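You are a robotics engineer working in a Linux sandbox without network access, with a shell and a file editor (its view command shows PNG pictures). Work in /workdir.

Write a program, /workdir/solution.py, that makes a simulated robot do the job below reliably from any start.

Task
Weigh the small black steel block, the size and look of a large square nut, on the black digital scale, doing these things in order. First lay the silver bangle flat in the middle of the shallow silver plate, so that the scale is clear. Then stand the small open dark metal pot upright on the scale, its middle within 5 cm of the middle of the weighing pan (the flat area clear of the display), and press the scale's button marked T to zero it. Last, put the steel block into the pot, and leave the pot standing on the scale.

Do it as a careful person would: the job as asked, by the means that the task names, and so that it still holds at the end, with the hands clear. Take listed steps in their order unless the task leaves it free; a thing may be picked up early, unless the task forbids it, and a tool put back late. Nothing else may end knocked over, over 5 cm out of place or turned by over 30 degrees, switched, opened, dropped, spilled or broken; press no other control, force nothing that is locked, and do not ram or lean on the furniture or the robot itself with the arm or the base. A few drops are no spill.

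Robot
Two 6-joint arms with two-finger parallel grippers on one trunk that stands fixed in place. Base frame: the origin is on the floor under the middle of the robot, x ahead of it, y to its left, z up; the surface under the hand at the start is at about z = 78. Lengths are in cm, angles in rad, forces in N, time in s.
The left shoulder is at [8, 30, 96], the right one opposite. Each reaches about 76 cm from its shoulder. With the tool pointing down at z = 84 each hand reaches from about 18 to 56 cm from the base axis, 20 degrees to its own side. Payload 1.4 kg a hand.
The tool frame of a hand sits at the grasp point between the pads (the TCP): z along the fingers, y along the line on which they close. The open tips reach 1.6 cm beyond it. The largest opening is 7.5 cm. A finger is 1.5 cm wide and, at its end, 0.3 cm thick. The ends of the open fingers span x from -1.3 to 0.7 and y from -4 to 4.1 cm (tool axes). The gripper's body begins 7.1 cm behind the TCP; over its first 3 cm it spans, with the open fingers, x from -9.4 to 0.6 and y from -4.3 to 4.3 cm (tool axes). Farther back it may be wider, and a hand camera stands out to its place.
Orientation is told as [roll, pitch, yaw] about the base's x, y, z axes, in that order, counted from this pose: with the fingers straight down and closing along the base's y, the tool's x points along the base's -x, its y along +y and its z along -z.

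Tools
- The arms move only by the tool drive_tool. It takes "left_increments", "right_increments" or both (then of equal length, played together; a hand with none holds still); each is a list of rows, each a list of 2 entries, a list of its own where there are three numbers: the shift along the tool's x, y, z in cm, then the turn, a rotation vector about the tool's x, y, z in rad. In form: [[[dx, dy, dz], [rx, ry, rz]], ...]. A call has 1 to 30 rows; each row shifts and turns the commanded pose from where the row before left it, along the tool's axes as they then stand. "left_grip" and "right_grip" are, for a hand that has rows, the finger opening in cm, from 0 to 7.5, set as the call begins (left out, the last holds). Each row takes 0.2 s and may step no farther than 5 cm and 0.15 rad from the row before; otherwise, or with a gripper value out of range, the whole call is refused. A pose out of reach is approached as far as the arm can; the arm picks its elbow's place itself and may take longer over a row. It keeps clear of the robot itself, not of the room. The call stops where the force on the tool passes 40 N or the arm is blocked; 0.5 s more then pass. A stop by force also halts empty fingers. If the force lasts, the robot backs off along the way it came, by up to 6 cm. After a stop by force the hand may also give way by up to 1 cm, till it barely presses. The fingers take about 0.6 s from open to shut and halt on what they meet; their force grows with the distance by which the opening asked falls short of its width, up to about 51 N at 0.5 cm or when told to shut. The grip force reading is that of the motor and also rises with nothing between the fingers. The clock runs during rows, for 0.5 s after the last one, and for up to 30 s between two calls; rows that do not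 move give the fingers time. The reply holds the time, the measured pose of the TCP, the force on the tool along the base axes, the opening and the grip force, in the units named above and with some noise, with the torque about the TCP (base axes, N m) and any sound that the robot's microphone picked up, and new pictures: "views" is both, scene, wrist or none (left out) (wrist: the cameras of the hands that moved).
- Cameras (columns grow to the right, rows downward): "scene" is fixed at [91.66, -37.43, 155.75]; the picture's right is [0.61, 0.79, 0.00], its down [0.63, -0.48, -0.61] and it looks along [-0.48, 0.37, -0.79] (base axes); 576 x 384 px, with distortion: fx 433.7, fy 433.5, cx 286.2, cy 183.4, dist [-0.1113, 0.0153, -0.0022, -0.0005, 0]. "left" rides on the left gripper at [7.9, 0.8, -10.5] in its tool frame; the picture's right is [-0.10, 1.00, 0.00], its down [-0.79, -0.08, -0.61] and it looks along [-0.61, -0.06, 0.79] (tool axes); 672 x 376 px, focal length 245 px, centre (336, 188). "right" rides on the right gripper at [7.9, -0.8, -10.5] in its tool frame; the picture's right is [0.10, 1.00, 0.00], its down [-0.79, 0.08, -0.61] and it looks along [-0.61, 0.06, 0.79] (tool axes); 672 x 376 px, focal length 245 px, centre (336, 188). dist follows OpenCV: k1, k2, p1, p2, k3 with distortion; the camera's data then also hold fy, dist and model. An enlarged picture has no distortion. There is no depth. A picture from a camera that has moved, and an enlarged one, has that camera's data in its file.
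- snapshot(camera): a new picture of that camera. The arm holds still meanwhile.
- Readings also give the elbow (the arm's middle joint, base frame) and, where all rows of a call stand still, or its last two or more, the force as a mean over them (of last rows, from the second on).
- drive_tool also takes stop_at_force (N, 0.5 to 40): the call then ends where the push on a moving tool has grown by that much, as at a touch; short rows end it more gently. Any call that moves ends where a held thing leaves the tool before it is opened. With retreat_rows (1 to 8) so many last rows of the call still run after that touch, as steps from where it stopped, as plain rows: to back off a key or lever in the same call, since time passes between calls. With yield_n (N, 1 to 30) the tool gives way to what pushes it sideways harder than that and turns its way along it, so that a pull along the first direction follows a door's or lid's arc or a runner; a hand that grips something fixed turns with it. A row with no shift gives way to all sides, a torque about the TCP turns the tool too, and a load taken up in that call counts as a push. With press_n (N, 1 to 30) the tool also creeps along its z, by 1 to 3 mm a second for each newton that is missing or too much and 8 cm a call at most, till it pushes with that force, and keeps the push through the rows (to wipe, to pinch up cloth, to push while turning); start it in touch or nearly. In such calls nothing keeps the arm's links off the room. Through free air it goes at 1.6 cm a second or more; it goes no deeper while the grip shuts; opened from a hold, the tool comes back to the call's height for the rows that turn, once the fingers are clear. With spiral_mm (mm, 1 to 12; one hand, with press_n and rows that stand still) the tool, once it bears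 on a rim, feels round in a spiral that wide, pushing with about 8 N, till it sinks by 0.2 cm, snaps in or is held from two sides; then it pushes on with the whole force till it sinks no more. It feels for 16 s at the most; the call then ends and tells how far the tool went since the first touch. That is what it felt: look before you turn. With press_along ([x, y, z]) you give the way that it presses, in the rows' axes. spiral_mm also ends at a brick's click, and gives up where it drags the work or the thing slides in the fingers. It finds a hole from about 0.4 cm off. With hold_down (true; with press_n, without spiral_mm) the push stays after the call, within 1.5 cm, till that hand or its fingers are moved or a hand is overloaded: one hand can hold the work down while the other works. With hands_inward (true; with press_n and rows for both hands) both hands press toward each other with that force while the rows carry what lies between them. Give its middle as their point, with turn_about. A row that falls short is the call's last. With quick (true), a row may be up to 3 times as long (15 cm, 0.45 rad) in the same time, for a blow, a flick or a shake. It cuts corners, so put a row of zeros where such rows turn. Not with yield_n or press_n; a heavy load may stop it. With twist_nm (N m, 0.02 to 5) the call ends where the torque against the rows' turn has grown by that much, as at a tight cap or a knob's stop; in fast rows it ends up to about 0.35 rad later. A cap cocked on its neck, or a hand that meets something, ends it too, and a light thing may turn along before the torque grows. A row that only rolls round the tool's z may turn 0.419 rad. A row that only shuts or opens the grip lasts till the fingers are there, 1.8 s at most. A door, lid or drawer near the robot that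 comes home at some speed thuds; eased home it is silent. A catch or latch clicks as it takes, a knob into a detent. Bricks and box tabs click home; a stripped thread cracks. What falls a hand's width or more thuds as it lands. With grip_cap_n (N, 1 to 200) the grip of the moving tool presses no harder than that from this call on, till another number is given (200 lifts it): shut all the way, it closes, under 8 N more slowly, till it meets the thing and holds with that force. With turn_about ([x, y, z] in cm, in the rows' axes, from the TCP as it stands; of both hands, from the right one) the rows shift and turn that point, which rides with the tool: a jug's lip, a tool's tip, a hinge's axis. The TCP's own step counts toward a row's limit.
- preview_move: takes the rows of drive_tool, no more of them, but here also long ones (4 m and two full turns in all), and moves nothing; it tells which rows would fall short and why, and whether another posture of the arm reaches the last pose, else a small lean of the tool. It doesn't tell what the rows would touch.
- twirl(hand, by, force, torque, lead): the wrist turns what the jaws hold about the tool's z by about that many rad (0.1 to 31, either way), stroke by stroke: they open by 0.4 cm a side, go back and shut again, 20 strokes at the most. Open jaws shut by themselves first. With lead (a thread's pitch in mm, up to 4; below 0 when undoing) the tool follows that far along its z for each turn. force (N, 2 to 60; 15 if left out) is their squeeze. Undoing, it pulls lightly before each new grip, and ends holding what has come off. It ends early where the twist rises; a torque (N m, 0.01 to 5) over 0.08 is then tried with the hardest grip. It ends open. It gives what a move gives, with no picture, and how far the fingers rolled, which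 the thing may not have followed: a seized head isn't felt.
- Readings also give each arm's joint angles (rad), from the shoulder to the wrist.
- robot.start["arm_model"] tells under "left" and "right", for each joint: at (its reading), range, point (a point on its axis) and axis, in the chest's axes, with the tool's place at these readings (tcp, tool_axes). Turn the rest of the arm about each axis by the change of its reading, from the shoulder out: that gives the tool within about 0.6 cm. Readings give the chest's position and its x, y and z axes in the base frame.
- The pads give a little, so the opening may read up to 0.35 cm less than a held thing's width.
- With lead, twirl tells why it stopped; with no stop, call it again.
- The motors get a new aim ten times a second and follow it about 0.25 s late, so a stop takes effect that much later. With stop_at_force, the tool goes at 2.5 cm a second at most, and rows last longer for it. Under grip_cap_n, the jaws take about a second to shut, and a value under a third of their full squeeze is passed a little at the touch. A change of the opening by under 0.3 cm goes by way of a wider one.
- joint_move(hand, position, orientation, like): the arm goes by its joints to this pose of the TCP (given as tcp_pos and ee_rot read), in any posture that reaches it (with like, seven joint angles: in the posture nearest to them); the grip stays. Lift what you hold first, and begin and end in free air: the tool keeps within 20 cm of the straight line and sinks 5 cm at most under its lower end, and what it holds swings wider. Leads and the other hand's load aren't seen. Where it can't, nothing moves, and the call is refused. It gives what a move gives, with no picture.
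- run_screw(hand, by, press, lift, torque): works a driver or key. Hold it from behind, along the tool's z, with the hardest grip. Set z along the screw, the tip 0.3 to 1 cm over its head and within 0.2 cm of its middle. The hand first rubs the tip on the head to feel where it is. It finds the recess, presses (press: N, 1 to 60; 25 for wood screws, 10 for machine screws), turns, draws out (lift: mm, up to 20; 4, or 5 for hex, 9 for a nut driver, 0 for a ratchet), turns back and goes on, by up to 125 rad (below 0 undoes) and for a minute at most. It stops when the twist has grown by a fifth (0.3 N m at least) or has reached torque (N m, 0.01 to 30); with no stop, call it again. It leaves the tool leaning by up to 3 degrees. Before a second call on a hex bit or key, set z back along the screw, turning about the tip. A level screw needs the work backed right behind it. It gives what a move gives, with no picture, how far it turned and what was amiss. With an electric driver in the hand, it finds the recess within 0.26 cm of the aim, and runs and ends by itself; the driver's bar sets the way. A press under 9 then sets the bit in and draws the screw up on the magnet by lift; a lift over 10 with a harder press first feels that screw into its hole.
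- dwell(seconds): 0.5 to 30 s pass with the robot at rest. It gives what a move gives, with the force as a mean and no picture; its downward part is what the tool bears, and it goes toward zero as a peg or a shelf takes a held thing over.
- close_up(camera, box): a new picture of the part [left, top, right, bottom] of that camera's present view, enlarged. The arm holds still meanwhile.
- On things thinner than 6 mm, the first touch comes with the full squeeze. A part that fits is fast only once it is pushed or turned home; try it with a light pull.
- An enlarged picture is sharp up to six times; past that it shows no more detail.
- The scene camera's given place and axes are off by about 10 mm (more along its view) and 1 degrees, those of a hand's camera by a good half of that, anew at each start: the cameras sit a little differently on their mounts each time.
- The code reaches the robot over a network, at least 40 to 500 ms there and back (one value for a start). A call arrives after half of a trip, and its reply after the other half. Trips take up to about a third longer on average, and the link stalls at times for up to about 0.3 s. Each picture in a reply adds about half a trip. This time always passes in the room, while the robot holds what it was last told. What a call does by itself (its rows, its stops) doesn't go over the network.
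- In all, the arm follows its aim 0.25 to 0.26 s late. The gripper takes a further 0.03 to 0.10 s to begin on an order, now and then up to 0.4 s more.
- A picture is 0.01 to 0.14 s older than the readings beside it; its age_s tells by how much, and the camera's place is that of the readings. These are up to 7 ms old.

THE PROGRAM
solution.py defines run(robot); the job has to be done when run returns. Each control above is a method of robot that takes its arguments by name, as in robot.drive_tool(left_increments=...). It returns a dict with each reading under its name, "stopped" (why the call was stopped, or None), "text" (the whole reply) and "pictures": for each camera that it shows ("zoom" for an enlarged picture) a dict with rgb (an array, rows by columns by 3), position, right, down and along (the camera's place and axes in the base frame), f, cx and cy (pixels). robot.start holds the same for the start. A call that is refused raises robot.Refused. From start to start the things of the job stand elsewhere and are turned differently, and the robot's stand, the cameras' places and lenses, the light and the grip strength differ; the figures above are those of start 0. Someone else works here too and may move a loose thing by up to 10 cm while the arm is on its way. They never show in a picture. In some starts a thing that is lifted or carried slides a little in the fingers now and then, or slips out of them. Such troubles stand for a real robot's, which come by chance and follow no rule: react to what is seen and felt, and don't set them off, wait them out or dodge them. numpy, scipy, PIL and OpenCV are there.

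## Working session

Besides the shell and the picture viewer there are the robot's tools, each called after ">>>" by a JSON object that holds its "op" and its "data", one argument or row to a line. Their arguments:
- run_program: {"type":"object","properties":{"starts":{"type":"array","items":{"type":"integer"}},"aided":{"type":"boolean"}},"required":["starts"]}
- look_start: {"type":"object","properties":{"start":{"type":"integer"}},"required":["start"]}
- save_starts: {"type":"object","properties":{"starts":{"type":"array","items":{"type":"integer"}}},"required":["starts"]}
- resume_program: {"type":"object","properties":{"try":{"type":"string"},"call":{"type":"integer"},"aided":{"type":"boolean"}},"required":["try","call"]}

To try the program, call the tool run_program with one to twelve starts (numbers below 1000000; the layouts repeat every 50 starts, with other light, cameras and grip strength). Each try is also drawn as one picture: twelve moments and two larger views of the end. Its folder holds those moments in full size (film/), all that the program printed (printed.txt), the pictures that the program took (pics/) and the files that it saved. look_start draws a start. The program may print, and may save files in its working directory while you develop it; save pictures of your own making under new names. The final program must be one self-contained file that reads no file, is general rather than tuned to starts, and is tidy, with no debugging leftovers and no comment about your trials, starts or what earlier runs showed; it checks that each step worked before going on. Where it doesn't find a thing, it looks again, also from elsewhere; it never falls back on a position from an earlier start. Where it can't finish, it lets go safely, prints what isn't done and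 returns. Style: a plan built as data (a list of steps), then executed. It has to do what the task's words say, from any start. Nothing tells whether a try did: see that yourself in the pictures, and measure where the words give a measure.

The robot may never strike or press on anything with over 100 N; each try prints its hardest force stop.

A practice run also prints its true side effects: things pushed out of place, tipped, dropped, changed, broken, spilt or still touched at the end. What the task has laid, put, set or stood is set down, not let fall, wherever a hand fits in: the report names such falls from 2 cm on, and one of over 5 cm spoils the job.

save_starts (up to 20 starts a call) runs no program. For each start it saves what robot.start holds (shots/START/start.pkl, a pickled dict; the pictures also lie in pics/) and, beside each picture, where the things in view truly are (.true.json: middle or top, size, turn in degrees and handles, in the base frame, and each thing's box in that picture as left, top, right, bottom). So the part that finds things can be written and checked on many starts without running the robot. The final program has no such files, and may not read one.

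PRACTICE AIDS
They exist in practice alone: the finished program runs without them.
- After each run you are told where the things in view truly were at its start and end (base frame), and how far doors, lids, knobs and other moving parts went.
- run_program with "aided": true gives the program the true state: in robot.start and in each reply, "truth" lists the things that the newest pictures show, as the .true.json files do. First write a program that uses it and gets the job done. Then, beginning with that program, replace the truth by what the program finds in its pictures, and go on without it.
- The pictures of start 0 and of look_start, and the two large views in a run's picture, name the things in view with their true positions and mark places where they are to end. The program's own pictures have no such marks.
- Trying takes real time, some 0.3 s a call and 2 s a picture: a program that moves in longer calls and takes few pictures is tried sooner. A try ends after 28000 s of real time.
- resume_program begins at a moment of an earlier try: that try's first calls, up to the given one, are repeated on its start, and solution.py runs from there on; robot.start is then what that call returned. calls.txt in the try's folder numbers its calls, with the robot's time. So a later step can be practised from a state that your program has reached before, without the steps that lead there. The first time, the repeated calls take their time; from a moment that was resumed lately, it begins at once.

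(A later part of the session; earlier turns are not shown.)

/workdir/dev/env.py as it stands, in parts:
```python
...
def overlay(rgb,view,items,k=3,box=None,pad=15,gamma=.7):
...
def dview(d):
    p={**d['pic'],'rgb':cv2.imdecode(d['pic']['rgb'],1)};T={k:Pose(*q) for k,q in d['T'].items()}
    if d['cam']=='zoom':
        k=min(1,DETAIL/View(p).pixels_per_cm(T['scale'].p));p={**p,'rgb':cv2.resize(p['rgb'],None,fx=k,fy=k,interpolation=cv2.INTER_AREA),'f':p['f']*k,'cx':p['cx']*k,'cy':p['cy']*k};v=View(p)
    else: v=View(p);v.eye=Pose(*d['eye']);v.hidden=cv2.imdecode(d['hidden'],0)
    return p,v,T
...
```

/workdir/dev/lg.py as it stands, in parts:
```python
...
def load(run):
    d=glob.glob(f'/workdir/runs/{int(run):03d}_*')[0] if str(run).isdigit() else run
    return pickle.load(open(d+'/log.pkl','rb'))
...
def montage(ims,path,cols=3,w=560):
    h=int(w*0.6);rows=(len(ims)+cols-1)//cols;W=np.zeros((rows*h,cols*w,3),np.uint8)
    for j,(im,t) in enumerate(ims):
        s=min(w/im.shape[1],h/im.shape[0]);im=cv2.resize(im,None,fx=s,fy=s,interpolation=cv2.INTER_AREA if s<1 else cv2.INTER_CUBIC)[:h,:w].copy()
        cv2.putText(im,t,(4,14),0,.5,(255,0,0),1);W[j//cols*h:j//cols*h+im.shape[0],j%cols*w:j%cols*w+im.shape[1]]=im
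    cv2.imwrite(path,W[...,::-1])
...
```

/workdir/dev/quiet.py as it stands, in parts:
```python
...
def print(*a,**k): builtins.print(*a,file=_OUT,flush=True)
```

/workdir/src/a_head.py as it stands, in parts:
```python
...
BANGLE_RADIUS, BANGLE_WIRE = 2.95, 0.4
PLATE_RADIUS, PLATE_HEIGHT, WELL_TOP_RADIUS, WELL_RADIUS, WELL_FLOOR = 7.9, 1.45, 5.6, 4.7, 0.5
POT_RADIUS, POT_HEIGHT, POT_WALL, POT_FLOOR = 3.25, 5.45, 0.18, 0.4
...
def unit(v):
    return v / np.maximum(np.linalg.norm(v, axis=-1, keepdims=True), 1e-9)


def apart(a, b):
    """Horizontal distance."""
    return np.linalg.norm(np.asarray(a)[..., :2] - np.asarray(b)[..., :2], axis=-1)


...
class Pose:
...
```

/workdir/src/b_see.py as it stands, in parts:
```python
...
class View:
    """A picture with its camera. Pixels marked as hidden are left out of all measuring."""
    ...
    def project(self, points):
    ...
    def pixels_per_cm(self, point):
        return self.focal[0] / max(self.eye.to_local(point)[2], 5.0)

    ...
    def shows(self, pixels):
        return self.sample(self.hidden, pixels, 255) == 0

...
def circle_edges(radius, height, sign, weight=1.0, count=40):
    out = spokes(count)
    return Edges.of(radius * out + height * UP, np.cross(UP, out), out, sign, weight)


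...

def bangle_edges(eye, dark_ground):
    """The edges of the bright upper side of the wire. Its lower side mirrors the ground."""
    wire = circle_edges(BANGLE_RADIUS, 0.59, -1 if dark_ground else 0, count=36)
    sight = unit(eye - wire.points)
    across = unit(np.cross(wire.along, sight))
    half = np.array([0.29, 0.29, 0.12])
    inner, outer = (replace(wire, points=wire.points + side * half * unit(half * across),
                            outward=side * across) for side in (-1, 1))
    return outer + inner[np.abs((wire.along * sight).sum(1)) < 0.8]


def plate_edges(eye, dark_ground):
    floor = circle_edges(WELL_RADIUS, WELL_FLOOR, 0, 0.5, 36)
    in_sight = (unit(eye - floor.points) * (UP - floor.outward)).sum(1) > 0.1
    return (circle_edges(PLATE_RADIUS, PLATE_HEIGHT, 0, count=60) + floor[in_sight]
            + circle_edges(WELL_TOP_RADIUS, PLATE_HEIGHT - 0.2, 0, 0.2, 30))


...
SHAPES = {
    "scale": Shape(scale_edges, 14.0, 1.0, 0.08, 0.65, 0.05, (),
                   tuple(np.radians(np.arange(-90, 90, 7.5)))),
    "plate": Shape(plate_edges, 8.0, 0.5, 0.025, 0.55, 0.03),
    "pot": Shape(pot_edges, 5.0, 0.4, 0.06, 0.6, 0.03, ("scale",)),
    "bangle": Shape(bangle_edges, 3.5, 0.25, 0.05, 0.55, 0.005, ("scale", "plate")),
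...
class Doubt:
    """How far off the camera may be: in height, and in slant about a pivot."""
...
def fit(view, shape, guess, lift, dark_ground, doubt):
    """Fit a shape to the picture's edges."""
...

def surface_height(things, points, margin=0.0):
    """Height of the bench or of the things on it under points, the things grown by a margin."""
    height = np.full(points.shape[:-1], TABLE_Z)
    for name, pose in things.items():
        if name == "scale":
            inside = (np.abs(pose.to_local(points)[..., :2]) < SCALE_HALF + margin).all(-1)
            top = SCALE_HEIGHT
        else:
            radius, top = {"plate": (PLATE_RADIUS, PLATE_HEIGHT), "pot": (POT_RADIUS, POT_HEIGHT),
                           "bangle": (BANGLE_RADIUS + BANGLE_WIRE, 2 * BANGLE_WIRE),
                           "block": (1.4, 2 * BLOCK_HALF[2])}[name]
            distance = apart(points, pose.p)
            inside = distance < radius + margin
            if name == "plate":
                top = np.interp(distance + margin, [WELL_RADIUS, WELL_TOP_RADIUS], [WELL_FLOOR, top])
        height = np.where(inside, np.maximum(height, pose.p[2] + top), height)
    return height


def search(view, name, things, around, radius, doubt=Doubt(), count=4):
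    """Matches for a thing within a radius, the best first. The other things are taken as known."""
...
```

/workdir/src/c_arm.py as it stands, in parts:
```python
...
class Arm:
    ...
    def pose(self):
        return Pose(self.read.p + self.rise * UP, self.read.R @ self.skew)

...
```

```bash
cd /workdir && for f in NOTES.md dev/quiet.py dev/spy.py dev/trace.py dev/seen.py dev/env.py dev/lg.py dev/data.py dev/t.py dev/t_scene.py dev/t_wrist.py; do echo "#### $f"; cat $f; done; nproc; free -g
```

```text
#### NOTES.md
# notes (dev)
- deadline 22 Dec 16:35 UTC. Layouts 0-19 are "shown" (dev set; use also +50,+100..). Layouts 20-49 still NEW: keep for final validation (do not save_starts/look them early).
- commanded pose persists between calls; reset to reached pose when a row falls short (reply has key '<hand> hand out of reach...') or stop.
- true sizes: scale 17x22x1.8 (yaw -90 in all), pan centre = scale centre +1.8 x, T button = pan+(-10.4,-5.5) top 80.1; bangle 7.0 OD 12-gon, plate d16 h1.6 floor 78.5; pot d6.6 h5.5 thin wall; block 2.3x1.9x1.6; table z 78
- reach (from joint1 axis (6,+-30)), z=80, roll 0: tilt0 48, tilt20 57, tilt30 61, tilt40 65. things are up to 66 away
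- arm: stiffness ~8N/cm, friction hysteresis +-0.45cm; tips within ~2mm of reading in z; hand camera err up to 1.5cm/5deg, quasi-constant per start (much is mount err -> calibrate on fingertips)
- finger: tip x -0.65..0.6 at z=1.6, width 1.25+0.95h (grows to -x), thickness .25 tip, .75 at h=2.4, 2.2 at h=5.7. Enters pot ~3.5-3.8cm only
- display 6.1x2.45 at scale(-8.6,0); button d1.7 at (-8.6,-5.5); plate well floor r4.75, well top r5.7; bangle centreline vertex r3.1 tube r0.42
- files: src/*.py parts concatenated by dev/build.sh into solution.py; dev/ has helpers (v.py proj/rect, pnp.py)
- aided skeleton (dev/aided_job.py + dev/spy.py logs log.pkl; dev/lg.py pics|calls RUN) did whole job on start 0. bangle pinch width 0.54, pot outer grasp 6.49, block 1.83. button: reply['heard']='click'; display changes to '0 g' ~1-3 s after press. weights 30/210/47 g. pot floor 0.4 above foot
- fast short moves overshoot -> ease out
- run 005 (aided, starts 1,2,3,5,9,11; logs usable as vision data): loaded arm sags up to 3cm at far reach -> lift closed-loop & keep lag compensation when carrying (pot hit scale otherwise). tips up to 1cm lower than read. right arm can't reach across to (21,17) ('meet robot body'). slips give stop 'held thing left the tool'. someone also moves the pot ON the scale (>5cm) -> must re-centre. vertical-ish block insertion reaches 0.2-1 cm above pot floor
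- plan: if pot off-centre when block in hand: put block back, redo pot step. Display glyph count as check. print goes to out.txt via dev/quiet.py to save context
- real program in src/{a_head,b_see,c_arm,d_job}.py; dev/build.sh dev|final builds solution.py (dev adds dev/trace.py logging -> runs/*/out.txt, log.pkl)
#### dev/quiet.py
import builtins
_OUT=open('out.txt','w')
def print(*a,**k): builtins.print(*a,file=_OUT,flush=True)
#### dev/spy.py
import pickle
class Spy:
    def __init__(s,robot):
        s.r=robot;s.start=robot.start;s.Refused=robot.Refused;s.log=[];s.tag='start';s.last=robot.start;s.note('start',{},robot.start)
    def note(s,name,k,r):
        e={a:b for a,b in r.items() if a not in('pictures',)}
        e['pictures']={c:{**p,'rgb':cv2.imencode('.png',p['rgb'])[1]} for c,p in (r.get('pictures') or {}).items()}
        if 'time_s' in r and 'left_tcp_pos' in r: s.last=r
        s.log.append(dict(call=name,args=k,tag=s.tag,reply=e,state={a:b for a,b in s.last.items() if a.startswith(('left_','right_','time'))}))
        if r.get('stopped'): print('  [stop %d]'%(len(s.log)-1),r['stopped'])
        for l in r['text'].split('\n'):
            if 'out of reach' in l or 'sound' in l or 'heard' in l: print('  [%d]'%(len(s.log)-1),l)
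    def __getattr__(s,name):
        def f(**k):
            r=getattr(s.r,name)(**k);s.note(name,k,r);return r
        return f
    def save(s): pickle.dump(s.log,open('log.pkl','wb'))
#### dev/trace.py


# ---- dev tracing (not part of the final program)
import traceback, time as _time
np.set_printoptions(precision=2, suppress=True, linewidth=200)
_NAMES={'scale':'scale','bangle':'silver bangle','plate':'silver offering plate','pot':'punch pot','block':'steel die block'}
_HALF={'scale':.9,'bangle':.42,'plate':.8,'pot':2.75,'block':.8}
_T={};_S={}
def _truth(r):
    T={t['name']:t for t in r.get('truth') or []}
    for n,m in _NAMES.items():
        if m in T:
            t=T[m];P=np.array(t['centre'])-_HALF[n]*UP
            a=_S.get('job') and [a for a in _S['job'].arms if a.load and a.load.name==n]
            if n in _T and not a and (np.linalg.norm(P-_T[n])>.3 or t['tilt']>4) and (_T.get(n+'t')!=t['tilt'] or np.linalg.norm(P-_T[n])>.3): print('   true',n,_T[n],'->',P,'tilt',t['tilt'])
            _T[n]=P;_T[n+'t']=t['tilt']
_note=Spy.note
def _n(s,name,k,r): _note(s,name,k,r);_truth(r)
Spy.note=_n
_search=search
def search(view,name,things,around,radius,pivot=None,count=4):
    t=_time.process_time();M=_search(view,name,things,around,radius,pivot,count);spy=_S['spy']
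    i=max(k for k,e in enumerate(spy.log) if e['reply']['pictures'])
    spy.log[i].setdefault('seen',[]).append(dict(name=name,eye=(view.eye.p,view.eye.R),hidden=cv2.imencode('.png',view.hidden)[1],things={k:(v.p,v.R) for k,v in things.items()},around=around,radius=radius,pivot=pivot,best=M and (M[0].apparent.p,M[0].apparent.R,M[0].merit),true=dict(_T)))
    if not M: print('  [%d] %s nothing'%(i,name));return M
    m=M[0];o=max([q.merit for q in M if apart(q.pose.p,m.pose.p)>.8]+[0])
    print('  [%d] %-6s %-6s m%.2f v%.2f n%.2f'%(i,list(spy.log[i]['reply']['pictures'])[0],name,m.merit,m.visible,o),'err' if name in _T else 'at',(m.pose.p-_T.get(name,0)),('lift %.2f slant %s'%(m.lift,np.degrees(m.slant[:2]).round(1))) if pivot is not None else '','MISS' if m.merit<SHAPES[name].enough else '')
    return M
_feel=Arm.feel
def _f(a,goal,beyond,way=-UP):
    r=_feel(a,goal,beyond,way);print('  [%d] feel'%(len(_S['spy'].log)-1),r,a.pose.p-goal.p,'rise %.2f'%a.rise);return r
Arm.feel=_f
_grip=Arm.grip
def _g(a,o):
    _grip(a,o)
    if o==0 and a.width>.1: print('  [%d] grip'%(len(_S['spy'].log)-1),a.side,a.width,'tilt %.0f'%np.degrees(np.pi-a.pose.tilt),'r %.0f'%apart(a.pose.p,a.base))
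Arm.grip=_g
_mm=Bench.measure_mount
def _m(b,a):
    n=len(_S['spy'].log);_mm(b,a);print('  mount',a.side,a.camera.p,'calls',len(_S['spy'].log)-n)
Bench.measure_mount=_m
_sz=shows_zero
def shows_zero(v,s):
    r=_sz(v,s);print('  zero?',r);return r
_init=Job.__init__
def _i(j,r): _init(j,r);_S['job']=j
Job.__init__=_i
_run=run
def run(robot):
    spy=_S['spy']=Spy(robot)
    try: _run(spy)
    except Exception: print(traceback.format_exc())
    finally: print('calls',len(spy.log),'time',spy.last.get('time_s'));spy.save()
#### dev/seen.py
from env import *
# seen.py RUN:idx,idx ...   [re] -> overlay of logged best match (or re-run with the present code)
def rebuild(e,k=0):
    s=e['seen'][k];p=pic(e);v=View(p);v.eye=Pose(*s['eye']);v.hidden=cv2.imdecode(s['hidden'],0)
    return p,v,s,{n:Pose(*q) for n,q in s['things'].items()}
def rundir(r):
    a,b=r.split('_');return 'runs/%03d_start%s'%(int(a),b)
if __name__=='__main__':
    ims=[];re='re' in sys.argv;full='full' in sys.argv
    for a in sys.argv[1:]:
        if ':' not in a: continue
        r,idx=a.split(':');L=load(rundir(r))
        for i in map(int,idx.split(',')):
            if 'seen' not in L[i]: ims.append((pic(L[i])['rgb'],f'{r}:{i}'));continue
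            p,v,s,things=rebuild(L[i]);n=s['name']
            if re:
                m=search(v,n,things,s['around'],s['radius'],s['pivot'])[0];P=m.apparent;mer=m.merit;print(r,i,n,'%.2f'%mer,m.pose.p-s['true'].get(n,0),'%.2f'%m.lift)
            else: P=Pose(*s['best'][:2]);mer=s['best'][2]
            dark=n not in('scale','plate') and abs(P.p[2]-79.8)<.9
            ims.append((overlay(p['rgb'],v,[(n,P,dark)],pad=14,box=(0,0,*p['rgb'].shape[1::-1]) if full else None),f'{r}:{i} {mer:.2f}'))
    c=3 if len(ims)<=9 else 4
    montage(ims,'dev/w.png',c,1500//c)
#### dev/env.py
import sys,glob,pickle,json,time
sys.path.insert(0,'/workdir/dev')
from lg import *
exec(''.join(open(f).read() for f in sorted(glob.glob('/workdir/src/*.py'))))
np.set_printoptions(precision=2,suppress=True,linewidth=200)
NAMES={'scale':'scale','bangle':'silver bangle','plate':'silver offering plate','pot':'punch pot','block':'steel die block'}
HALF={'scale':.9,'bangle':.42,'plate':.8,'pot':2.75,'block':.8}
def truth(lst,out=None):
    out={} if out is None else out
    T={t['name']:t for t in lst}
    if 'silver plate' in T and 'silver offering plate' not in T: T['silver offering plate']=dict(centre=np.array(T['silver plate']['top'])+[0,0,.3],yaw=0,tilt=0)
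    for n,m in NAMES.items():
        if m in T:
            t=T[m];out[n]=Pose(np.array(t['centre'])-HALF[n]*UP,spin(np.radians(t['yaw']+(90 if n=='scale' else 0))));out[n].t=t['tilt']
    return out
def shot(i):
    s=pickle.load(open(f'/workdir/shots/{i}/start.pkl','rb'));T={}
    for c in('left','right','scene'): truth(json.load(open(f'/workdir/shots/{i}/pics/000_{c}.true.json'))['things'],T)
    return s,T
def readpose(r,h): return Pose(np.array(r[h+'_tcp_pos'],float),Rotation.from_euler('xyz',r[h+'_ee_rot']).as_matrix()@FINGERS_DOWN)
def overlay(rgb,view,items,k=3,box=None,pad=15,gamma=.7):
    uvs=[]
    for name,pose,dark in items:
        e=SHAPES[name].edges(pose.to_local(view.eye.p),dark);uvs.append(view.project(pose.to_world(e.points)))
    u=np.vstack(uvs);H,W=rgb.shape[:2]
    x0,y0,x1,y1=box or (int(np.clip(u[:,0].min()-pad,0,W-20)),int(np.clip(u[:,1].min()-pad,0,H-20)),int(np.clip(u[:,0].max()+pad,20,W)),int(np.clip(u[:,1].max()+pad,20,H)))
    k=min(560/(x1-x0),336/(y1-y0))
    im=cv2.resize((255*(rgb[y0:y1,x0:x1]/255.)**gamma).astype(np.uint8),None,fx=k,fy=k,interpolation=cv2.INTER_CUBIC)
    for p in u:
        q=((p-[x0,y0]+.5)*k-.5).round().astype(int)
        if abs(q).max()<5000: cv2.circle(im,tuple(q),1,(255,0,0),-1)
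    return im
def dview(d):
    p={**d['pic'],'rgb':cv2.imdecode(d['pic']['rgb'],1)};T={k:Pose(*q) for k,q in d['T'].items()}
    if d['cam']=='zoom':
        k=min(1,DETAIL/View(p).pixels_per_cm(T['scale'].p));p={**p,'rgb':cv2.resize(p['rgb'],None,fx=k,fy=k,interpolation=cv2.INTER_AREA),'f':p['f']*k,'cx':p['cx']*k,'cy':p['cy']*k};v=View(p)
    else: v=View(p);v.eye=Pose(*d['eye']);v.hidden=cv2.imdecode(d['hidden'],0)
    return p,v,T
def level(v,m,pivot):
    v=copy(v);Q=turn(-m.slant);v.eye=Pose(Q@(v.eye.p-pivot)+pivot-m.lift*UP,Q@v.eye.R);return v
#### dev/lg.py
import pickle,sys,glob,cv2,numpy as np
def load(run):
    d=glob.glob(f'/workdir/runs/{int(run):03d}_*')[0] if str(run).isdigit() else run
    return pickle.load(open(d+'/log.pkl','rb'))
def pic(e):
    c,p=list(e['reply']['pictures'].items())[0]
    return {**p,'rgb':cv2.imdecode(p['rgb'],1)}
def montage(ims,path,cols=3,w=560):
    h=int(w*0.6);rows=(len(ims)+cols-1)//cols;W=np.zeros((rows*h,cols*w,3),np.uint8)
    for j,(im,t) in enumerate(ims):
        s=min(w/im.shape[1],h/im.shape[0]);im=cv2.resize(im,None,fx=s,fy=s,interpolation=cv2.INTER_AREA if s<1 else cv2.INTER_CUBIC)[:h,:w].copy()
        cv2.putText(im,t,(4,14),0,.5,(255,0,0),1);W[j//cols*h:j//cols*h+im.shape[0],j%cols*w:j%cols*w+im.shape[1]]=im
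    cv2.imwrite(path,W[...,::-1])
if __name__=='__main__':
    L=load(sys.argv[2]);np.set_printoptions(precision=2,suppress=True)
    if sys.argv[1]=='calls':
        for i in range(int(sys.argv[3]),min(len(L),int(sys.argv[4]))):
            e=L[i];r=e['reply'];hs=[h for h in('left','right') if h+'_increments' in e['args']]
            if hs:
                h=hs[0];rows=e['args'][h+'_increments']
                print(i,h[0],r['time_s'],len(rows),'sum',np.sum([x[0] for x in rows],0),'p',r[h+'_tcp_pos'],'F',r[h+'_force'],'w',r[h+'_grip_width'],r[h+'_grip_force'],r['stopped'] or '',r.get('heard',''))
            else: print(i,e['call'],e['args'],e['tag'])
    else:
        sel=sys.argv[3:]
        montage([(pic(e)['rgb'],f"{i} {e['tag']}") for i,e in enumerate(L) if e['reply']['pictures'] and i and (not sel or e['tag'] in sel or str(i) in sel)],'/workdir/dev/w.png')
#### dev/data.py
from env import *
# collects pictures with truth -> dev/data.pkl ; hand views levelled on the scale where it is seen
import os
def mount(p,tool):
    v=View(p);v.eye=tool.inverse@v.eye
    sp=spots_around(np.zeros(3),2,.2,np.arange(-2,2.1,.2))
    m=max((fit(v,FINGERS,q,0,False,Doubt(5,.005)) for q in scan(v,FINGERS,sp,False,3)),key=lambda m:m.merit)
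    return m.merit,m.apparent.inverse@v.eye
D=[]
for r in sorted(glob.glob('runs/00[4-6]_*')):
    L=load(r);cam={};T={};truth(L[0]['reply']['truth'],T)
    for i,e in enumerate(L):
        if 'truth' in e['reply']: truth(e['reply']['truth'],T)
        if not e['reply']['pictures'] or not i: continue
        c=list(e['reply']['pictures'])[0];p=pic(e)
        tag=e['tag'] if 'seen' not in e else 'seen_'+e['seen'][0]['name']
        if c in('left','right'):
            tool=readpose(e['state'],c)
            if c not in cam:
                if tag in('park','start'):
                    m,k=mount(p,tool)
                    if m>.8: cam[c]=k
                continue
            v=View(p);v.eye=tool@cam[c]
            v=v.without(*[tool.to_world(b) for b in [finger_corners(e['state'][c+'_grip_width'],s,SEEN_FINGER_CUTS) for s in(-1,1)]+[GRIPPER_BODY]])
            D.append(dict(run=r[5:],i=i,tag=tag,cam=c,eye=(v.eye.p,v.eye.R),hidden=cv2.imencode('.png',v.hidden)[1],pic=e['reply']['pictures'][c],tool=tool.p,T={k:(q.p,q.R) for k,q in T.items()}))
        elif c=='zoom':
            D.append(dict(run=r[5:],i=i,tag=tag,cam=c,pic=e['reply']['pictures'][c],T={k:(q.p,q.R) for k,q in T.items()}))
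pickle.dump(D,open('dev/data.pkl','wb'));print(len(D))
#### dev/t.py
from env import *
from scipy.optimize import minimize
D=pickle.load(open('dev/data.pkl','rb'));S=[];seen=set()
for d in D:
    if d['tag'] in('bangle_over','bangle_left','bangle_donez','seen_plate') or (d['tag']=='seen_bangle' and d['cam']!='zoom' and d['run']=='006_start9' and 130<d['i']<141):
        p,v,T=dview(d);key=(d['run'],d['tag'],d['cam'])
        if 'plate' not in T or (key in seen and d['cam']=='zoom'): continue
        db=Doubt() if d['cam']=='zoom' else Doubt(.8,.05,d['tool'])
        m=search(v,'plate',{},T['plate'].p,5,db,2)
        if not m or m[0].merit<.55: print('miss',key,d['i'],m and m[0].merit);continue
        seen.add(key);S.append((d,p,v,T,m[0],db))
print(len(S))
def model(R,r1,h1,r2,h2):
    def edges(eye,dark):
        floor=circle_edges(r1,h1,0,.5,36);ins=(unit(eye-floor.points)*(UP-floor.outward)).sum(1)>.1
        return circle_edges(R,1.5,0,count=60)+floor[ins]+circle_edges(r2,h2,0,.3,30)
    return edges
sh=SHAPES['plate']
def score(x):
    sh.edges=model(*x);return -np.mean([fit(v,sh,m.pose,m.lift,False,db).found for d,p,v,T,m,db in S])
x0=np.array([7.9,4.7,.5,5.4,1.1])
r=minimize(score,x0,method='Nelder-Mead',options=dict(maxfev=120,initial_simplex=x0+np.vstack([np.zeros(5),.15*np.eye(5)])))
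print(r.x,r.fun);sh.edges=model(*r.x);ims=[];B=[]
for d,p,v,T,m,db in S:
    m=fit(v,sh,m.pose,m.lift,False,db)
    if apart(T['bangle'].p,T['plate'].p)<2 and d['tag']!='bangle_over':
        w=level(v,m,d['tool']) if d['cam']!='zoom' else v
        P=Pose((m.pose.p+T['bangle'].p-T['plate'].p)*[1,1,0]+78.5*UP)
        ims.append((overlay(p['rgb'],w,[('bangle',P,False)],gamma=1.5),d['run']+d['tag']));B.append((d['run'],d['i'],p,(w.eye.p,w.eye.R),w.hidden,P.p,m.pose.p))
print(np.round([fit(v,sh,m.pose,m.lift,False,db).found for d,p,v,T,m,db in S],2))
pickle.dump(B,open('dev/bangle2.pkl','wb'));montage(ims[:20],'dev/w.png',5,330)
#### dev/t_scene.py
from env import *
names=sys.argv[1].split(',')
ims=[]
for i in range(20):
    s,T=shot(i);p=s['pictures']['scene'];v=View(p)
    for n in names:
        sh=SHAPES[n];t=time.time()
        if n=='bangle': spots=spots_around(T['bangle'].p,10,sh.grid)
        else:
            spots=np.column_stack(grid(np.arange(BENCH[0],BENCH[1],sh.grid),np.arange(BENCH[2],BENCH[3],sh.grid),[TABLE_Z]))
            spots=spots[np.minimum(apart(spots,[6,30]),apart(spots,[6,-30]))<72]
        dark=n=='bangle'
        G=scan(v,sh,spots,dark,6);t1=time.time()-t
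        M=[fit(v,sh,g,dark,(.01,.001)) for g in G]
        out=[]
        for m in M:
            d=apart(m.pose.p,T[n].p) if n in T else 99
            out.append(('*' if d<4 else ' ')+'%.2f/%.1f'%(m.found,m.visible)+('(%.0f,%.0f)'%tuple(m.pose.p[:2]) if d>=4 and m.found>.6 else ''))
        m=max(M,key=lambda m:m.found*m.visible)
        print(i,n,'%.1f %.1fs'%(t1,time.time()-t),(m.pose.p-T[n].p)[:2] if n in T else None,'%.0f'%np.degrees(m.pose.yaw-T[n].yaw) if n in('scale','block') and n in T else '',*out)
        ims.append((overlay(p['rgb'],v,[(n,m.pose,dark)]),f'{i}{n}'))
montage(ims,'dev/w.png',5,330)
#### dev/t_wrist.py
from env import *
tags=sys.argv[1].split(',');show=[]
def hand_view(p,tool,cam,width):
    v=View(p,tool@cam)
    for side in(-1,1): v.hide(tool.to_world(finger_corners(width,side,FINGER_CUTS)))
    v.hide(tool.to_world(np.column_stack(grid([-9.4,1.5],[-6.5,6.5],[-5.6,-9]))))
    return v
for r in ['004_start0']+['005_start%d'%k for k in (1,2,3,5,9,11)]:
    L=load('runs/'+r);cam={};T={}
    for i,e in enumerate(L):
        if 'truth' in e['reply']: truth(e['reply']['truth'],T)
        h=e['args'].get('camera')
        if h not in('left','right'): continue
        p=pic(e);tool=readpose(e['state'],h)
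        if e['tag']=='park':
            v=View(p);v.eye=tool.inverse@v.eye
            g=scan(v,SHAPES['fingers'],spots_around(np.zeros(3),1.8,.2,np.arange(-1.6,1.7,.2)),False,3)
            m=max((fit(v,SHAPES['fingers'],q,False,(5,.005,.005)) for q in g),key=lambda m:m.found)
            cam[h]=m.apparent.inverse@v.eye
            if 'park' in tags: print(r,h,m.apparent.p,'%.2f'%m.found)
            continue
        for t in tags:
            if ':' not in t or t.split(':')[0]!=e['tag']: continue
            n=t.split(':')[1];v=hand_view(p,tool,cam[h],e['state'][h+'_grip_width']);sh=SHAPES[n]
            if e['tag'].endswith(('over','over2')):
                k=e['tag'].split('_')[0]
                if k!='bangle': v.hide(T[k].to_world(POT_BODY if k=='pot' else BLOCK_BODY*1.3))
            dark=n in('pot','bangle') and 79.5<T[n].p[2]
            t0=time.time()
            G=scan(v,sh,spots_around(T[n].p,6,sh.grid,(-1,0,1)),dark,4)
            M=sorted((fit(v,sh,replace(g,p=g.p),dark,(2,.1,3) if n!='block' else (1,.001,3),tool.p) for g in G),key=lambda m:-m.found*m.visible**.3);m=M[0]
            other=[q.found for q in M if np.linalg.norm(q.apparent.p-m.apparent.p)>.7]
            print(r[4:],h[0],t,'f %.2f v %.2f next %.2f'%(m.found,m.visible,max(other+[0])),'d',m.pose.p+m.lift*UP-T[n].p,'slant',np.degrees(m.slant[:2]).round(1),'yaw %.0f'%(np.degrees(m.pose.yaw-T[n].yaw)%180) if n in('scale','block') else '')
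            im=p['rgb'].copy();im[v.hidden>0,2]=90
            show.append((overlay(im,v,[(n,m.apparent,dark)],pad=25),r[4:]+' '+t))
if show: montage(show,'dev/w.png',5 if len(show)>12 else 4,330 if len(show)>12 else 410)
2
               total        used        free      shared  buff/cache   available
Mem:               3           0           3           0           0           3
Swap:              0           0           0
```

```bash
cd /workdir && cat runs/006_start9/out.txt | cut -c1-220 | head -80; ls runs/006_start9 runs/006_start9/film
```

```text
  [3] scene  scale  m0.65 v1.00 n0.42 err [-1.98  0.98  0.  ]  
  [4] zoom   scale  m0.52 v1.00 n0.00 err [-1.98  1.04  0.  ]  MISS
  mount left [ 8.35  0.53 -8.88] calls 3
  [10] left   scale  m0.45 v0.33 n0.17 err [-20.22  40.48   0.  ] lift 0.19 slant [ 0.7 -0.2] MISS
  [11] scene  scale  m0.66 v1.00 n0.41 err [-1.98  0.97  0.  ]  
  [12] zoom   scale  m0.52 v1.00 n0.00 err [-1.98  1.04  0.  ]  MISS
  [16] left   scale  m0.33 v0.99 n0.28 err [-1.65 11.09  0.  ] lift 0.14 slant [-0.2 -2.8] MISS
  [17] scene  scale  m0.65 v1.00 n0.45 err [-1.98  0.98  0.  ]  
  [18] zoom   scale  m0.52 v1.00 n0.00 err [-1.99  1.04  0.  ]  MISS
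  mount right [  7.81  -0.64 -11.26] calls 3
  [25] right  scale  m0.94 v0.89 n0.56 err [-0.09  0.42  0.  ] lift -0.47 slant [ 1.2 -0.7] 
  [27] scene  plate  m0.94 v1.00 n0.47 err [-1.87  0.31  0.  ]  
  [28] zoom   plate  m0.79 v1.00 n0.21 err [-1.93  0.32  0.  ]  
  [29] zoom   plate  m0.37 v1.00 n0.35 err [ -6.48 -29.78   0.  ]  MISS
  [30] scene  pot    m0.72 v1.00 n0.47 err [-2.    1.25  0.05]  
  [31] zoom   pot    m0.66 v1.00 n0.33 err [-2.11  1.18  0.05]  
  [32] scene  bangle m0.84 v1.00 n0.57 err [-2.11  0.92  0.12]  
  [33] zoom   bangle m0.53 v1.00 n0.24 err [-2.02  0.99  0.12]  MISS
  [34] zoom   bangle m0.25 v0.40 n0.21 err [ -2.45 -17.4   -1.68]  MISS
  [36] left   scale  m0.92 v0.98 n0.57 err [ 0.05 -0.85  0.  ] lift 0.04 slant [-1.  -0.9] 
  [39] left   bangle m0.46 v0.81 n0.36 err [-19.9   36.    -1.68] lift 0.00 slant [ 0. -0.] MISS
  [40] scene  bangle m0.83 v1.00 n0.56 err [-1.96 -0.35  0.12]  
  [41] zoom   bangle m0.52 v1.00 n0.19 err [-1.88 -0.27  0.12]  MISS
  [42] zoom   bangle m0.25 v0.40 n0.21 err [ -2.32 -18.68  -1.68]  MISS
  [46] left   bangle m0.27 v1.00 n0.23 err [-10.16  11.29  -1.68] lift 0.00 slant [-0. -0.] MISS
  [47] scene  bangle m0.83 v1.00 n0.54 err [-1.96 -0.35  0.12]  
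  [48] zoom   bangle m0.52 v1.00 n0.26 err [-1.88 -0.27  0.12]  MISS
  [49] zoom   bangle m0.25 v0.46 n0.21 err [ -2.06 -19.32  -1.68]  MISS
  [50] zoom   bangle m0.26 v1.00 n0.24 err [-38.37  53.8   -1.68]  MISS
  [53] right  scale  m0.93 v0.74 n0.54 err [0.07 0.55 0.  ] lift 0.16 slant [-0.6  0. ] 
  [56] right  bangle m0.86 v0.83 n0.32 err [0.06 0.55 0.12] lift -0.01 slant [0. 0.] 
  [58] scene  block  m0.78 v0.54 n0.72 err [ -0.83 -21.55   1.8 ]  
  [59] zoom   block  m0.70 v0.74 n0.66 err [ -0.79 -21.51   1.8 ]  MISS
  [60] zoom   block  m0.67 v1.00 n0.34 err [-1.56 -0.69  0.  ]  MISS
  [61] zoom   block  m0.49 v1.00 n0.36 err [ -0.39 -10.35   1.8 ]  MISS
  [64] left   block  m0.86 v1.00 n0.55 err [-0.73 -0.57  0.  ] lift -0.04 slant [0. 0.] 
Step: lay the bangle flat in the middle of the plate
  [69] left   bangle m0.79 v1.00 n0.43 err [ 0.27 -0.84  0.12] lift -0.06 slant [0. 0.] 
  [71] left   bangle m0.65 v1.00 n0.60 err [ 0.44 -0.84  0.12] lift 0.07 slant [-0. -0.] 
  [83] feel True [ 0.23 -0.21  0.53] rise -0.01
   true bangle [ 55.2  -10.    79.68] -> [ 56.   -10.5   79.78] tilt 0
  [84] grip left 0.55 tilt 40 r 63
  [95] left   plate  m0.48 v0.97 n0.41 err [-0.58  0.28  0.  ] lift -0.03 slant [ 0.1 -0.1] MISS
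  [96] zoom   plate  m0.49 v1.00 n0.37 err [-1.24 -1.38  0.  ]  MISS
  [97] scene  plate  m0.89 v1.00 n0.44 err [-1.74 -0.95  0.  ]  
  [98] zoom   plate  m0.49 v1.00 n0.37 err [-1.09 -1.45  0.  ]  MISS
  [99] zoom   plate  m0.72 v1.00 n0.33 err [-1.79 -0.94  0.  ]  
  [111] feel True [ 0.67 -0.07  0.26] rise -0.01
  [115] zoom   scale  m0.52 v1.00 n0.20 err [-1.84 -0.23  0.  ]  MISS
  [116] scene  scale  m0.65 v1.00 n0.42 err [-1.84 -0.29  0.  ]  
  [117] zoom   scale  m0.53 v1.00 n0.00 err [-1.84 -0.23  0.  ]  MISS
  [120] right  scale  m0.89 v0.67 n0.57 err [0.04 0.61 0.  ] lift 0.09 slant [-0.2 -0.1] 
  [122] zoom   plate  m0.79 v1.00 n0.23 err [-1.82 -0.92  0.  ]  
  [123] zoom   pot    m0.66 v1.00 n0.34 err [-1.96 -0.08  0.05]  
  [124] zoom   bangle m0.64 v1.00 n0.40 err [-1.72 -0.82  0.12]  
  [125] zoom   block  m0.67 v1.00 n0.36 err [-1.55 -0.69  0.  ]  MISS
  [126] scene  block  m0.85 v0.54 n0.72 err [ -0.82 -21.5    1.8 ]  
  [127] zoom   block  m0.81 v0.74 n0.64 err [ -0.78 -21.51   1.8 ]  
  [128] zoom   block  m0.67 v1.00 n0.37 err [-1.56 -0.69  0.  ]  MISS
  [129] zoom   block  m0.49 v1.00 n0.35 err [ -0.39 -10.35   1.8 ]  MISS
Step: lay the bangle flat in the middle of the plate
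  [133] left   bangle m0.58 v0.99 n0.53 err [ 0.05 -0.37  0.12] lift -0.01 slant [0. 0.] 
  [135] left   bangle m0.62 v1.00 n0.60 err [-0.67 -0.15  0.12] lift -0.00 slant [-0.  0.] 
  [138] left   bangle m0.55 v0.89 n0.53 err [-0.66  0.33  0.12] lift -0.01 slant [0. 0.] 
  [140] left   bangle m0.65 v1.00 n0.59 err [-0.58 -0.39  0.12] lift -0.02 slant [-0.  0.] 
  [142] left   bangle m0.58 v1.00 n0.54 err [-0.62 -0.13  0.12] lift -0.02 slant [0. 0.] 
  [145] left   bangle m0.55 v0.90 n0.54 err [-0.65  0.29  0.12] lift -0.01 slant [0. 0.] MISS
  [147] left   bangle m0.69 v1.00 n0.61 err [-0.6  -0.36  0.12] lift 0.01 slant [-0. -0.] 
Setback: the bangle does not keep its place
  [149] zoom   scale  m0.51 v1.00 n0.20 err [-1.84 -0.23  0.  ]  MISS
  [150] scene  scale  m0.65 v1.00 n0.42 err [-1.84 -0.29  0.  ]  
  [151] zoom   scale  m0.53 v1.00 n0.00 err [-1.84 -0.23  0.  ]  MISS
  [154] right  scale  m0.91 v0.67 n0.60 err [0.05 0.63 0.  ] lift -0.02 slant [-0.  0.] 
  [156] zoom   plate  m0.78 v1.00 n0.20 err [-1.82 -0.92  0.  ]  
  [157] zoom   pot    m0.67 v1.00 n0.36 err [-1.96 -0.09  0.05]  
  [158] zoom   bangle m0.72 v1.00 n0.41 err [-1.84 -0.98  0.12]  
  [159] zoom   block  m0.81 v0.74 n0.65 err [ -0.79 -21.51   1.8 ]  
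Step: lay the bangle flat in the middle of the plate
  [163] left   bangle m0.61 v0.99 n0.60 err [ 0.11 -0.43  0.12] lift 0.00 slant [0. 0.] 
  [165] left   bangle m0.61 v1.00 n0.59 err [-0.62  0.18  0.12] lift -0.01 slant [0. 0.] 
runs/006_start9:
calls.txt
film
film.png
log.pkl
out.txt
pics
printed.txt
solution.py

runs/006_start9/film:
00_0s.png
01_29s.png
02_63s.png
03_81s.png
04_119s.png
05_163s.png
06_202s.png
07_267s.png
08_342s.png
09_418s.png
10_472s.png
11_517s.png
```

View /workdir/runs/006_start9/film.png

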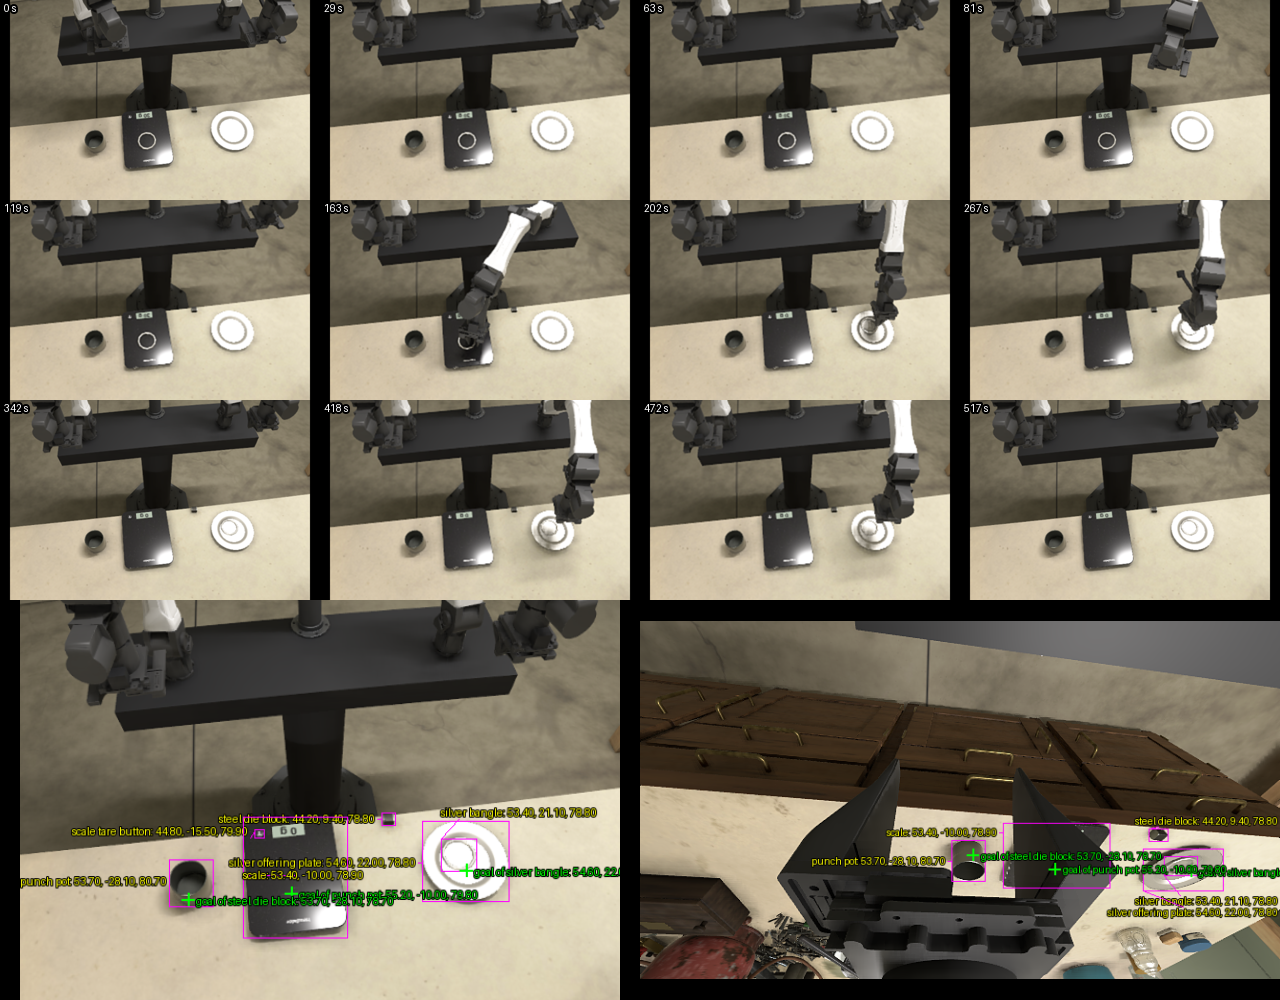

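View /workdir/dev/w.png

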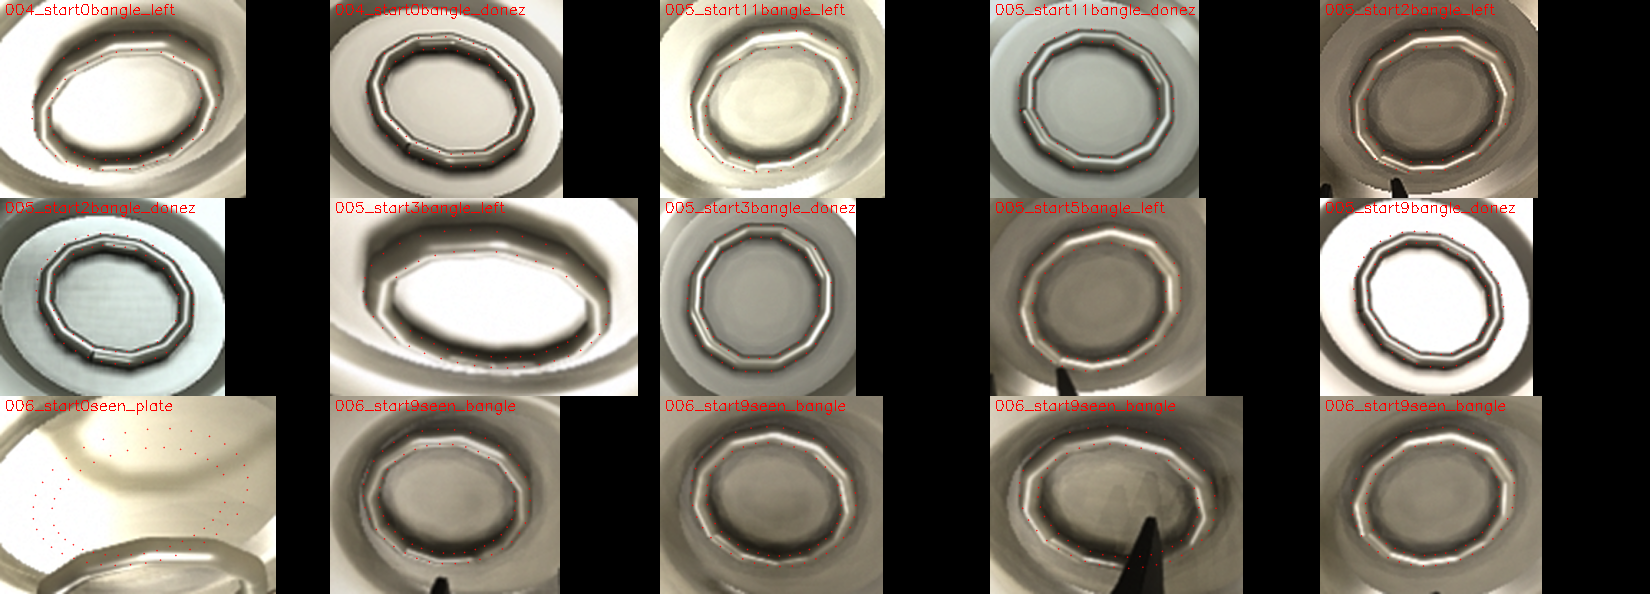

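```bash
cd /workdir && python3 - <<'P'
import re
s=open('src/b_see.py').read()
s=s.replace('''    floor = circle_edges(WELL_RADIUS, WELL_FLOOR, 0, 0.5, 36)
''','''    floor = circle_edges(WELL_RADIUS, 0.8, 0, 0.5, 36)
''').replace("circle_edges(WELL_TOP_RADIUS, PLATE_HEIGHT - 0.2, 0, 0.2, 30)","circle_edges(WELL_TOP_RADIUS, 1.17, 0, 0.3, 30)")
s=s.replace("radius]\n\n\n\n\ndef surface_height","radius]\n\n\ndef surface_height")
open('src/b_see.py','w').write(s)
s=open('src/a_head.py').read()
s=s.replace("= 7.9, 1.45, 5.6, 4.7, 0.5","= 7.94, 1.5, 5.65, 4.74, 0.5")
open('src/a_head.py','w').write(s)
P
cat > dev/t.py <<'P'
from env import *
from scipy.optimize import minimize
B=[b for b in pickle.load(open('dev/bangle2.pkl','rb')) if b[0]!='006_start0']
S=[]
for run,i,p,eye,hid,P,plate in B:
    v=View(p);v.eye=Pose(*eye);v.hidden=hid;S.append((run,i,p,v,P,plate))
    print(run,i,'%.1f px/cm'%v.pixels_per_cm(P))
def band(eye,R,h,half,sign,w,cut=.8):
    wire=circle_edges(R,h,sign,w,count=36)
    sight=unit(eye-wire.points);across=unit(np.cross(wire.along,sight))
    inner,outer=(replace(wire,points=wire.points+side*half*unit(half*across),outward=side*across) for side in(-1,1))
    return outer+inner[np.abs((wire.along*sight).sum(1))<cut]
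sh=SHAPES['bangle']
def test(edges,show=False):
    sh.edges=edges;R=[]
    for run,i,p,v,P,plate in S:
        M=search(v,'bangle',{'plate':Pose(plate)},P,3,Doubt(),4);m=M[0]
        o=max([q.merit for q in M if apart(q.pose.p,m.pose.p)>.5]+[0]);R.append([m.merit,o,*(m.pose.p-P)[:2]])
    R=np.array(R)
    if show: print(R.T)
    return R
def found(edges):
    sh.edges=edges;M=[fit(v,sh,Pose(P),0,False,Doubt()) for run,i,p,v,P,plate in S]
    return -np.mean([m.found-.3*apart(m.pose.p,s[4]) for m,s in zip(M,S)])
for nm,mk,x0 in(('light',lambda x:lambda eye,d:band(eye,x[0],x[1],np.array([x[2],x[2],x[3]]),-1,1),[2.98,.7,.15,.1]),
                ('dark',lambda x:lambda eye,d:band(eye,x[0],x[1],np.array([x[2],x[2],x[3]]),1,1),[2.98,.35,.45,.45])):
    x0=np.array(x0);r=minimize(lambda x:found(mk(x)),x0,method='Nelder-Mead',options=dict(maxfev=100,initial_simplex=x0+np.vstack([np.zeros(4),.08*np.eye(4)])))
    print(nm,r.x,r.fun);test(mk(r.x),True);globals()[nm]=mk(r.x)
test(lambda e,d:light(e,d)+dark(e,d),True)
P
python3 dev/t.py
```

```text
004_start0 39 13.9 px/cm
004_start0 42 10.8 px/cm
005_start11 33 13.3 px/cm
005_start11 36 12.9 px/cm
005_start2 34 13.5 px/cm
005_start2 37 10.7 px/cm
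005_start3 31 17.5 px/cm
005_start3 34 13.4 px/cm
005_start5 33 13.4 px/cm
005_start9 34 10.8 px/cm
006_start9 133 11.8 px/cm
006_start9 135 12.6 px/cm
006_start9 138 15.3 px/cm
006_start9 140 12.6 px/cm
light [2.9  0.79 0.13 0.12] -0.7392267640967012
[[ 0.53  0.9   0.73  0.84  0.75  0.9   0.59  0.8   0.77  0.2   0.76  0.8   0.62  0.82]
 [ 0.36  0.43  0.32  0.2   0.28  0.36  0.3   0.18  0.26  0.19  0.34  0.28  0.25  0.26]
 [ 0.05 -0.04 -0.12 -0.   -0.05  0.1   0.25 -0.11 -0.16 -0.37  0.04 -0.07  0.01 -0.09]
 [ 0.    0.08 -0.01  0.1  -0.01  0.   -0.11  0.07  0.05  1.31 -0.02 -0.   -0.04  0.11]]
dark [2.92 0.44 0.4  0.47] -0.608293419901148
[[ 0.49  0.9   0.49  0.87  0.55  0.86  0.55  0.81  0.43  0.9   0.67  0.59  0.54  0.44]
 [ 0.25  0.23  0.2   0.23  0.41  0.25  0.27  0.21  0.35  0.2   0.34  0.36  0.27  0.37]
 [-0.17  0.01 -0.63  0.01 -0.45  0.11 -0.24 -0.04 -0.54  0.03 -0.41 -0.37 -0.35 -0.51]
 [ 0.17  0.12  0.25 -0.01  0.3   0.03  0.14 -0.02  0.31  0.03  0.21  0.34  0.32  0.23]]
[[ 0.63  0.88  0.63  0.8   0.57  0.88  0.53  0.75  0.51  0.9   0.63  0.52  0.45  0.52]
 [ 0.17  0.18  0.28  0.17  0.31  0.19  0.29  0.14  0.25  0.19  0.28  0.27  0.27  0.26]
 [ 0.11 -0.01 -0.09  0.01 -0.05  0.11  0.26 -0.06 -0.16  0.04  0.05 -0.09 -0.04 -0.09]
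 [-0.01  0.1   0.02  0.05  0.1   0.01 -0.12  0.01  0.06  0.   -0.01  0.06  0.08  0.12]]
```

```bash
cd /workdir && python3 - <<'P'
s=open('src/b_see.py').read()
a=s.index('def bangle_edges');b=s.index('def plate_edges')
s=s[:a]+'''def wire_edges(eye, height, half, sign, weight=1.0):
    """Both edges of a band that runs round the bangle, given by its half width and half height."""
    wire = circle_edges(BANGLE_RADIUS, height, sign, weight, 36)
    sight = unit(eye - wire.points)
    across = unit(np.cross(wire.along, sight))
    half = np.array(half)[[0, 0, 1]]
    inner, outer = (replace(wire, points=wire.points + side * half * unit(half * across),
                            outward=side * across) for side in (-1, 1))
    return outer + inner[np.abs((wire.along * sight).sum(1)) < 0.8]


def bangle_edges(eye, dark_ground):
    """The wire's upper side is bright on dark ground. On light ground it is dark with a gleam."""
    if dark_ground:
        return wire_edges(eye, 0.59, (0.29, 0.12), -1)
    return wire_edges(eye, 0.78, (0.13, 0.12), -1) + wire_edges(eye, 0.44, (0.4, 0.45), 1, 0.6)


'''+s[b:]
open('src/b_see.py','w').write(s)
P
cat > dev/t.py <<'P'
from env import *
D=pickle.load(open('dev/data.pkl','rb'))
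from collections import Counter
print(Counter((d['tag'],d['cam']=='zoom') for d in D))
ims=[];seen=Counter()
for d in D:
    if not('block' in d['tag']): continue
    p,v,T=dview(d)
    if 'block' not in T or T['block'].p[2]>78.2: continue
    key=(d['run'],d['cam']=='zoom')
    if d['cam']=='zoom' and not v.shows(v.project(T['block'].p[None])).all(): continue
    if seen[key]>=(1 if d['cam']=='zoom' else 2): continue
    M=search(v,'block',{},T['block'].p,3.5,Doubt() if d['cam']=='zoom' else Doubt(.2,.002,d['tool']),3)
    if not M: continue
    seen[key]+=1;m=M[0]
    print(d['run'],d['i'],d['tag'],d['cam'],'%.2f'%m.merit,m.pose.p-T['block'].p,'%.0f'%((np.degrees(m.pose.yaw-T['block'].yaw)+45)%90-45+90*0),'%.0f'%(np.degrees(m.pose.yaw-T['block'].yaw)%180))
    ims.append((overlay(p['rgb'],v,[('block',m.apparent,False)],pad=12),d['run'][4:]+' %.2f'%m.merit))
montage(ims[:28],'dev/w.png',7,230)
P
python3 dev/t.py
```

```text
Counter({('seen_bangle', False): 57, ('seen_bangle', True): 52, ('seen_block', True): 47, ('seen_pot', True): 44, ('seen_scale', True): 35, ('seen_plate', True): 31, ('seen_block', False): 29, ('seen_scale', False): 18, ('seen_pot', False): 8, ('bangle_donez', True): 7, ('pot_high', False): 7, ('pot_low', False): 7, ('pot_held', False): 7, ('pot_donez', True): 7, ('button_donez', True): 7, ('block_donez', True): 7, ('bangle_high', False): 6, ('bangle_low', False): 6, ('bangle_held', False): 6, ('bangle_over', False): 6, ('bangle_left', False): 6, ('pot_over', False): 6, ('pot_left', False): 6, ('button_high', False): 6, ('button_low', False): 6, ('button_left', False): 6, ('block_high', False): 6, ('block_low', False): 6, ('block_held', False): 6, ('block_over', False): 6, ('block_over2', False): 6, ('block_left', False): 6, ('seen_plate', False): 2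, ('bangle_down', False): 1, ('pot_down', False): 1, ('button_down', False): 1, ('block_down', False): 1, ('slip', False): 1})
004_start0 101 block_high left 0.92 [-0.3  0.4  0. ] -3 177
004_start0 104 block_low left 0.93 [-0.09  0.46  0.  ] -3 177
005_start1 80 block_high left 0.91 [ 0.54 -0.1   0.  ] -1 179
005_start1 85 block_low left 0.91 [ 0.3 -0.2  0. ] -1 179
005_start11 84 block_high left 0.91 [ 0.73 -0.58  0.  ] 7 7
005_start11 87 block_low left 0.82 [ 0.32 -0.47  0.  ] 8 8
005_start2 100 block_high right 0.95 [ 0.49 -1.66  0.  ] 3 3
005_start2 103 block_low right 0.90 [ 0.76 -1.58  0.  ] 3 3
005_start3 87 block_high right 0.88 [-0.47  0.27  0.  ] 3 3
005_start3 90 block_low right 0.85 [-0.25  0.08  0.  ] 3 3
005_start5 78 block_high right 0.81 [-0.79  2.1   0.  ] -6 174
005_start5 80 block_low right 0.69 [-0.72  2.33  0.  ] -9 171
005_start5 113 block_donez zoom 0.34 [-1.26 -0.46  0.  ] 4 94
006_start0 49 seen_block zoom 0.69 [-2.76 -1.17  0.  ] -7 173
006_start0 54 seen_block left 0.90 [-0.06  0.58  0.  ] -6 174
006_start0 103 seen_block left 0.93 [-0.32  0.45  0.  ] -5 175
006_start3 18 seen_block zoom 0.77 [ 0.11 -0.87  0.  ] -1 179
006_start9 60 seen_block zoom 0.76 [-1.74  0.58  0.  ] 5 95
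006_start9 64 seen_block left 0.90 [-0.03 -1.05  0.  ] 2 2
```

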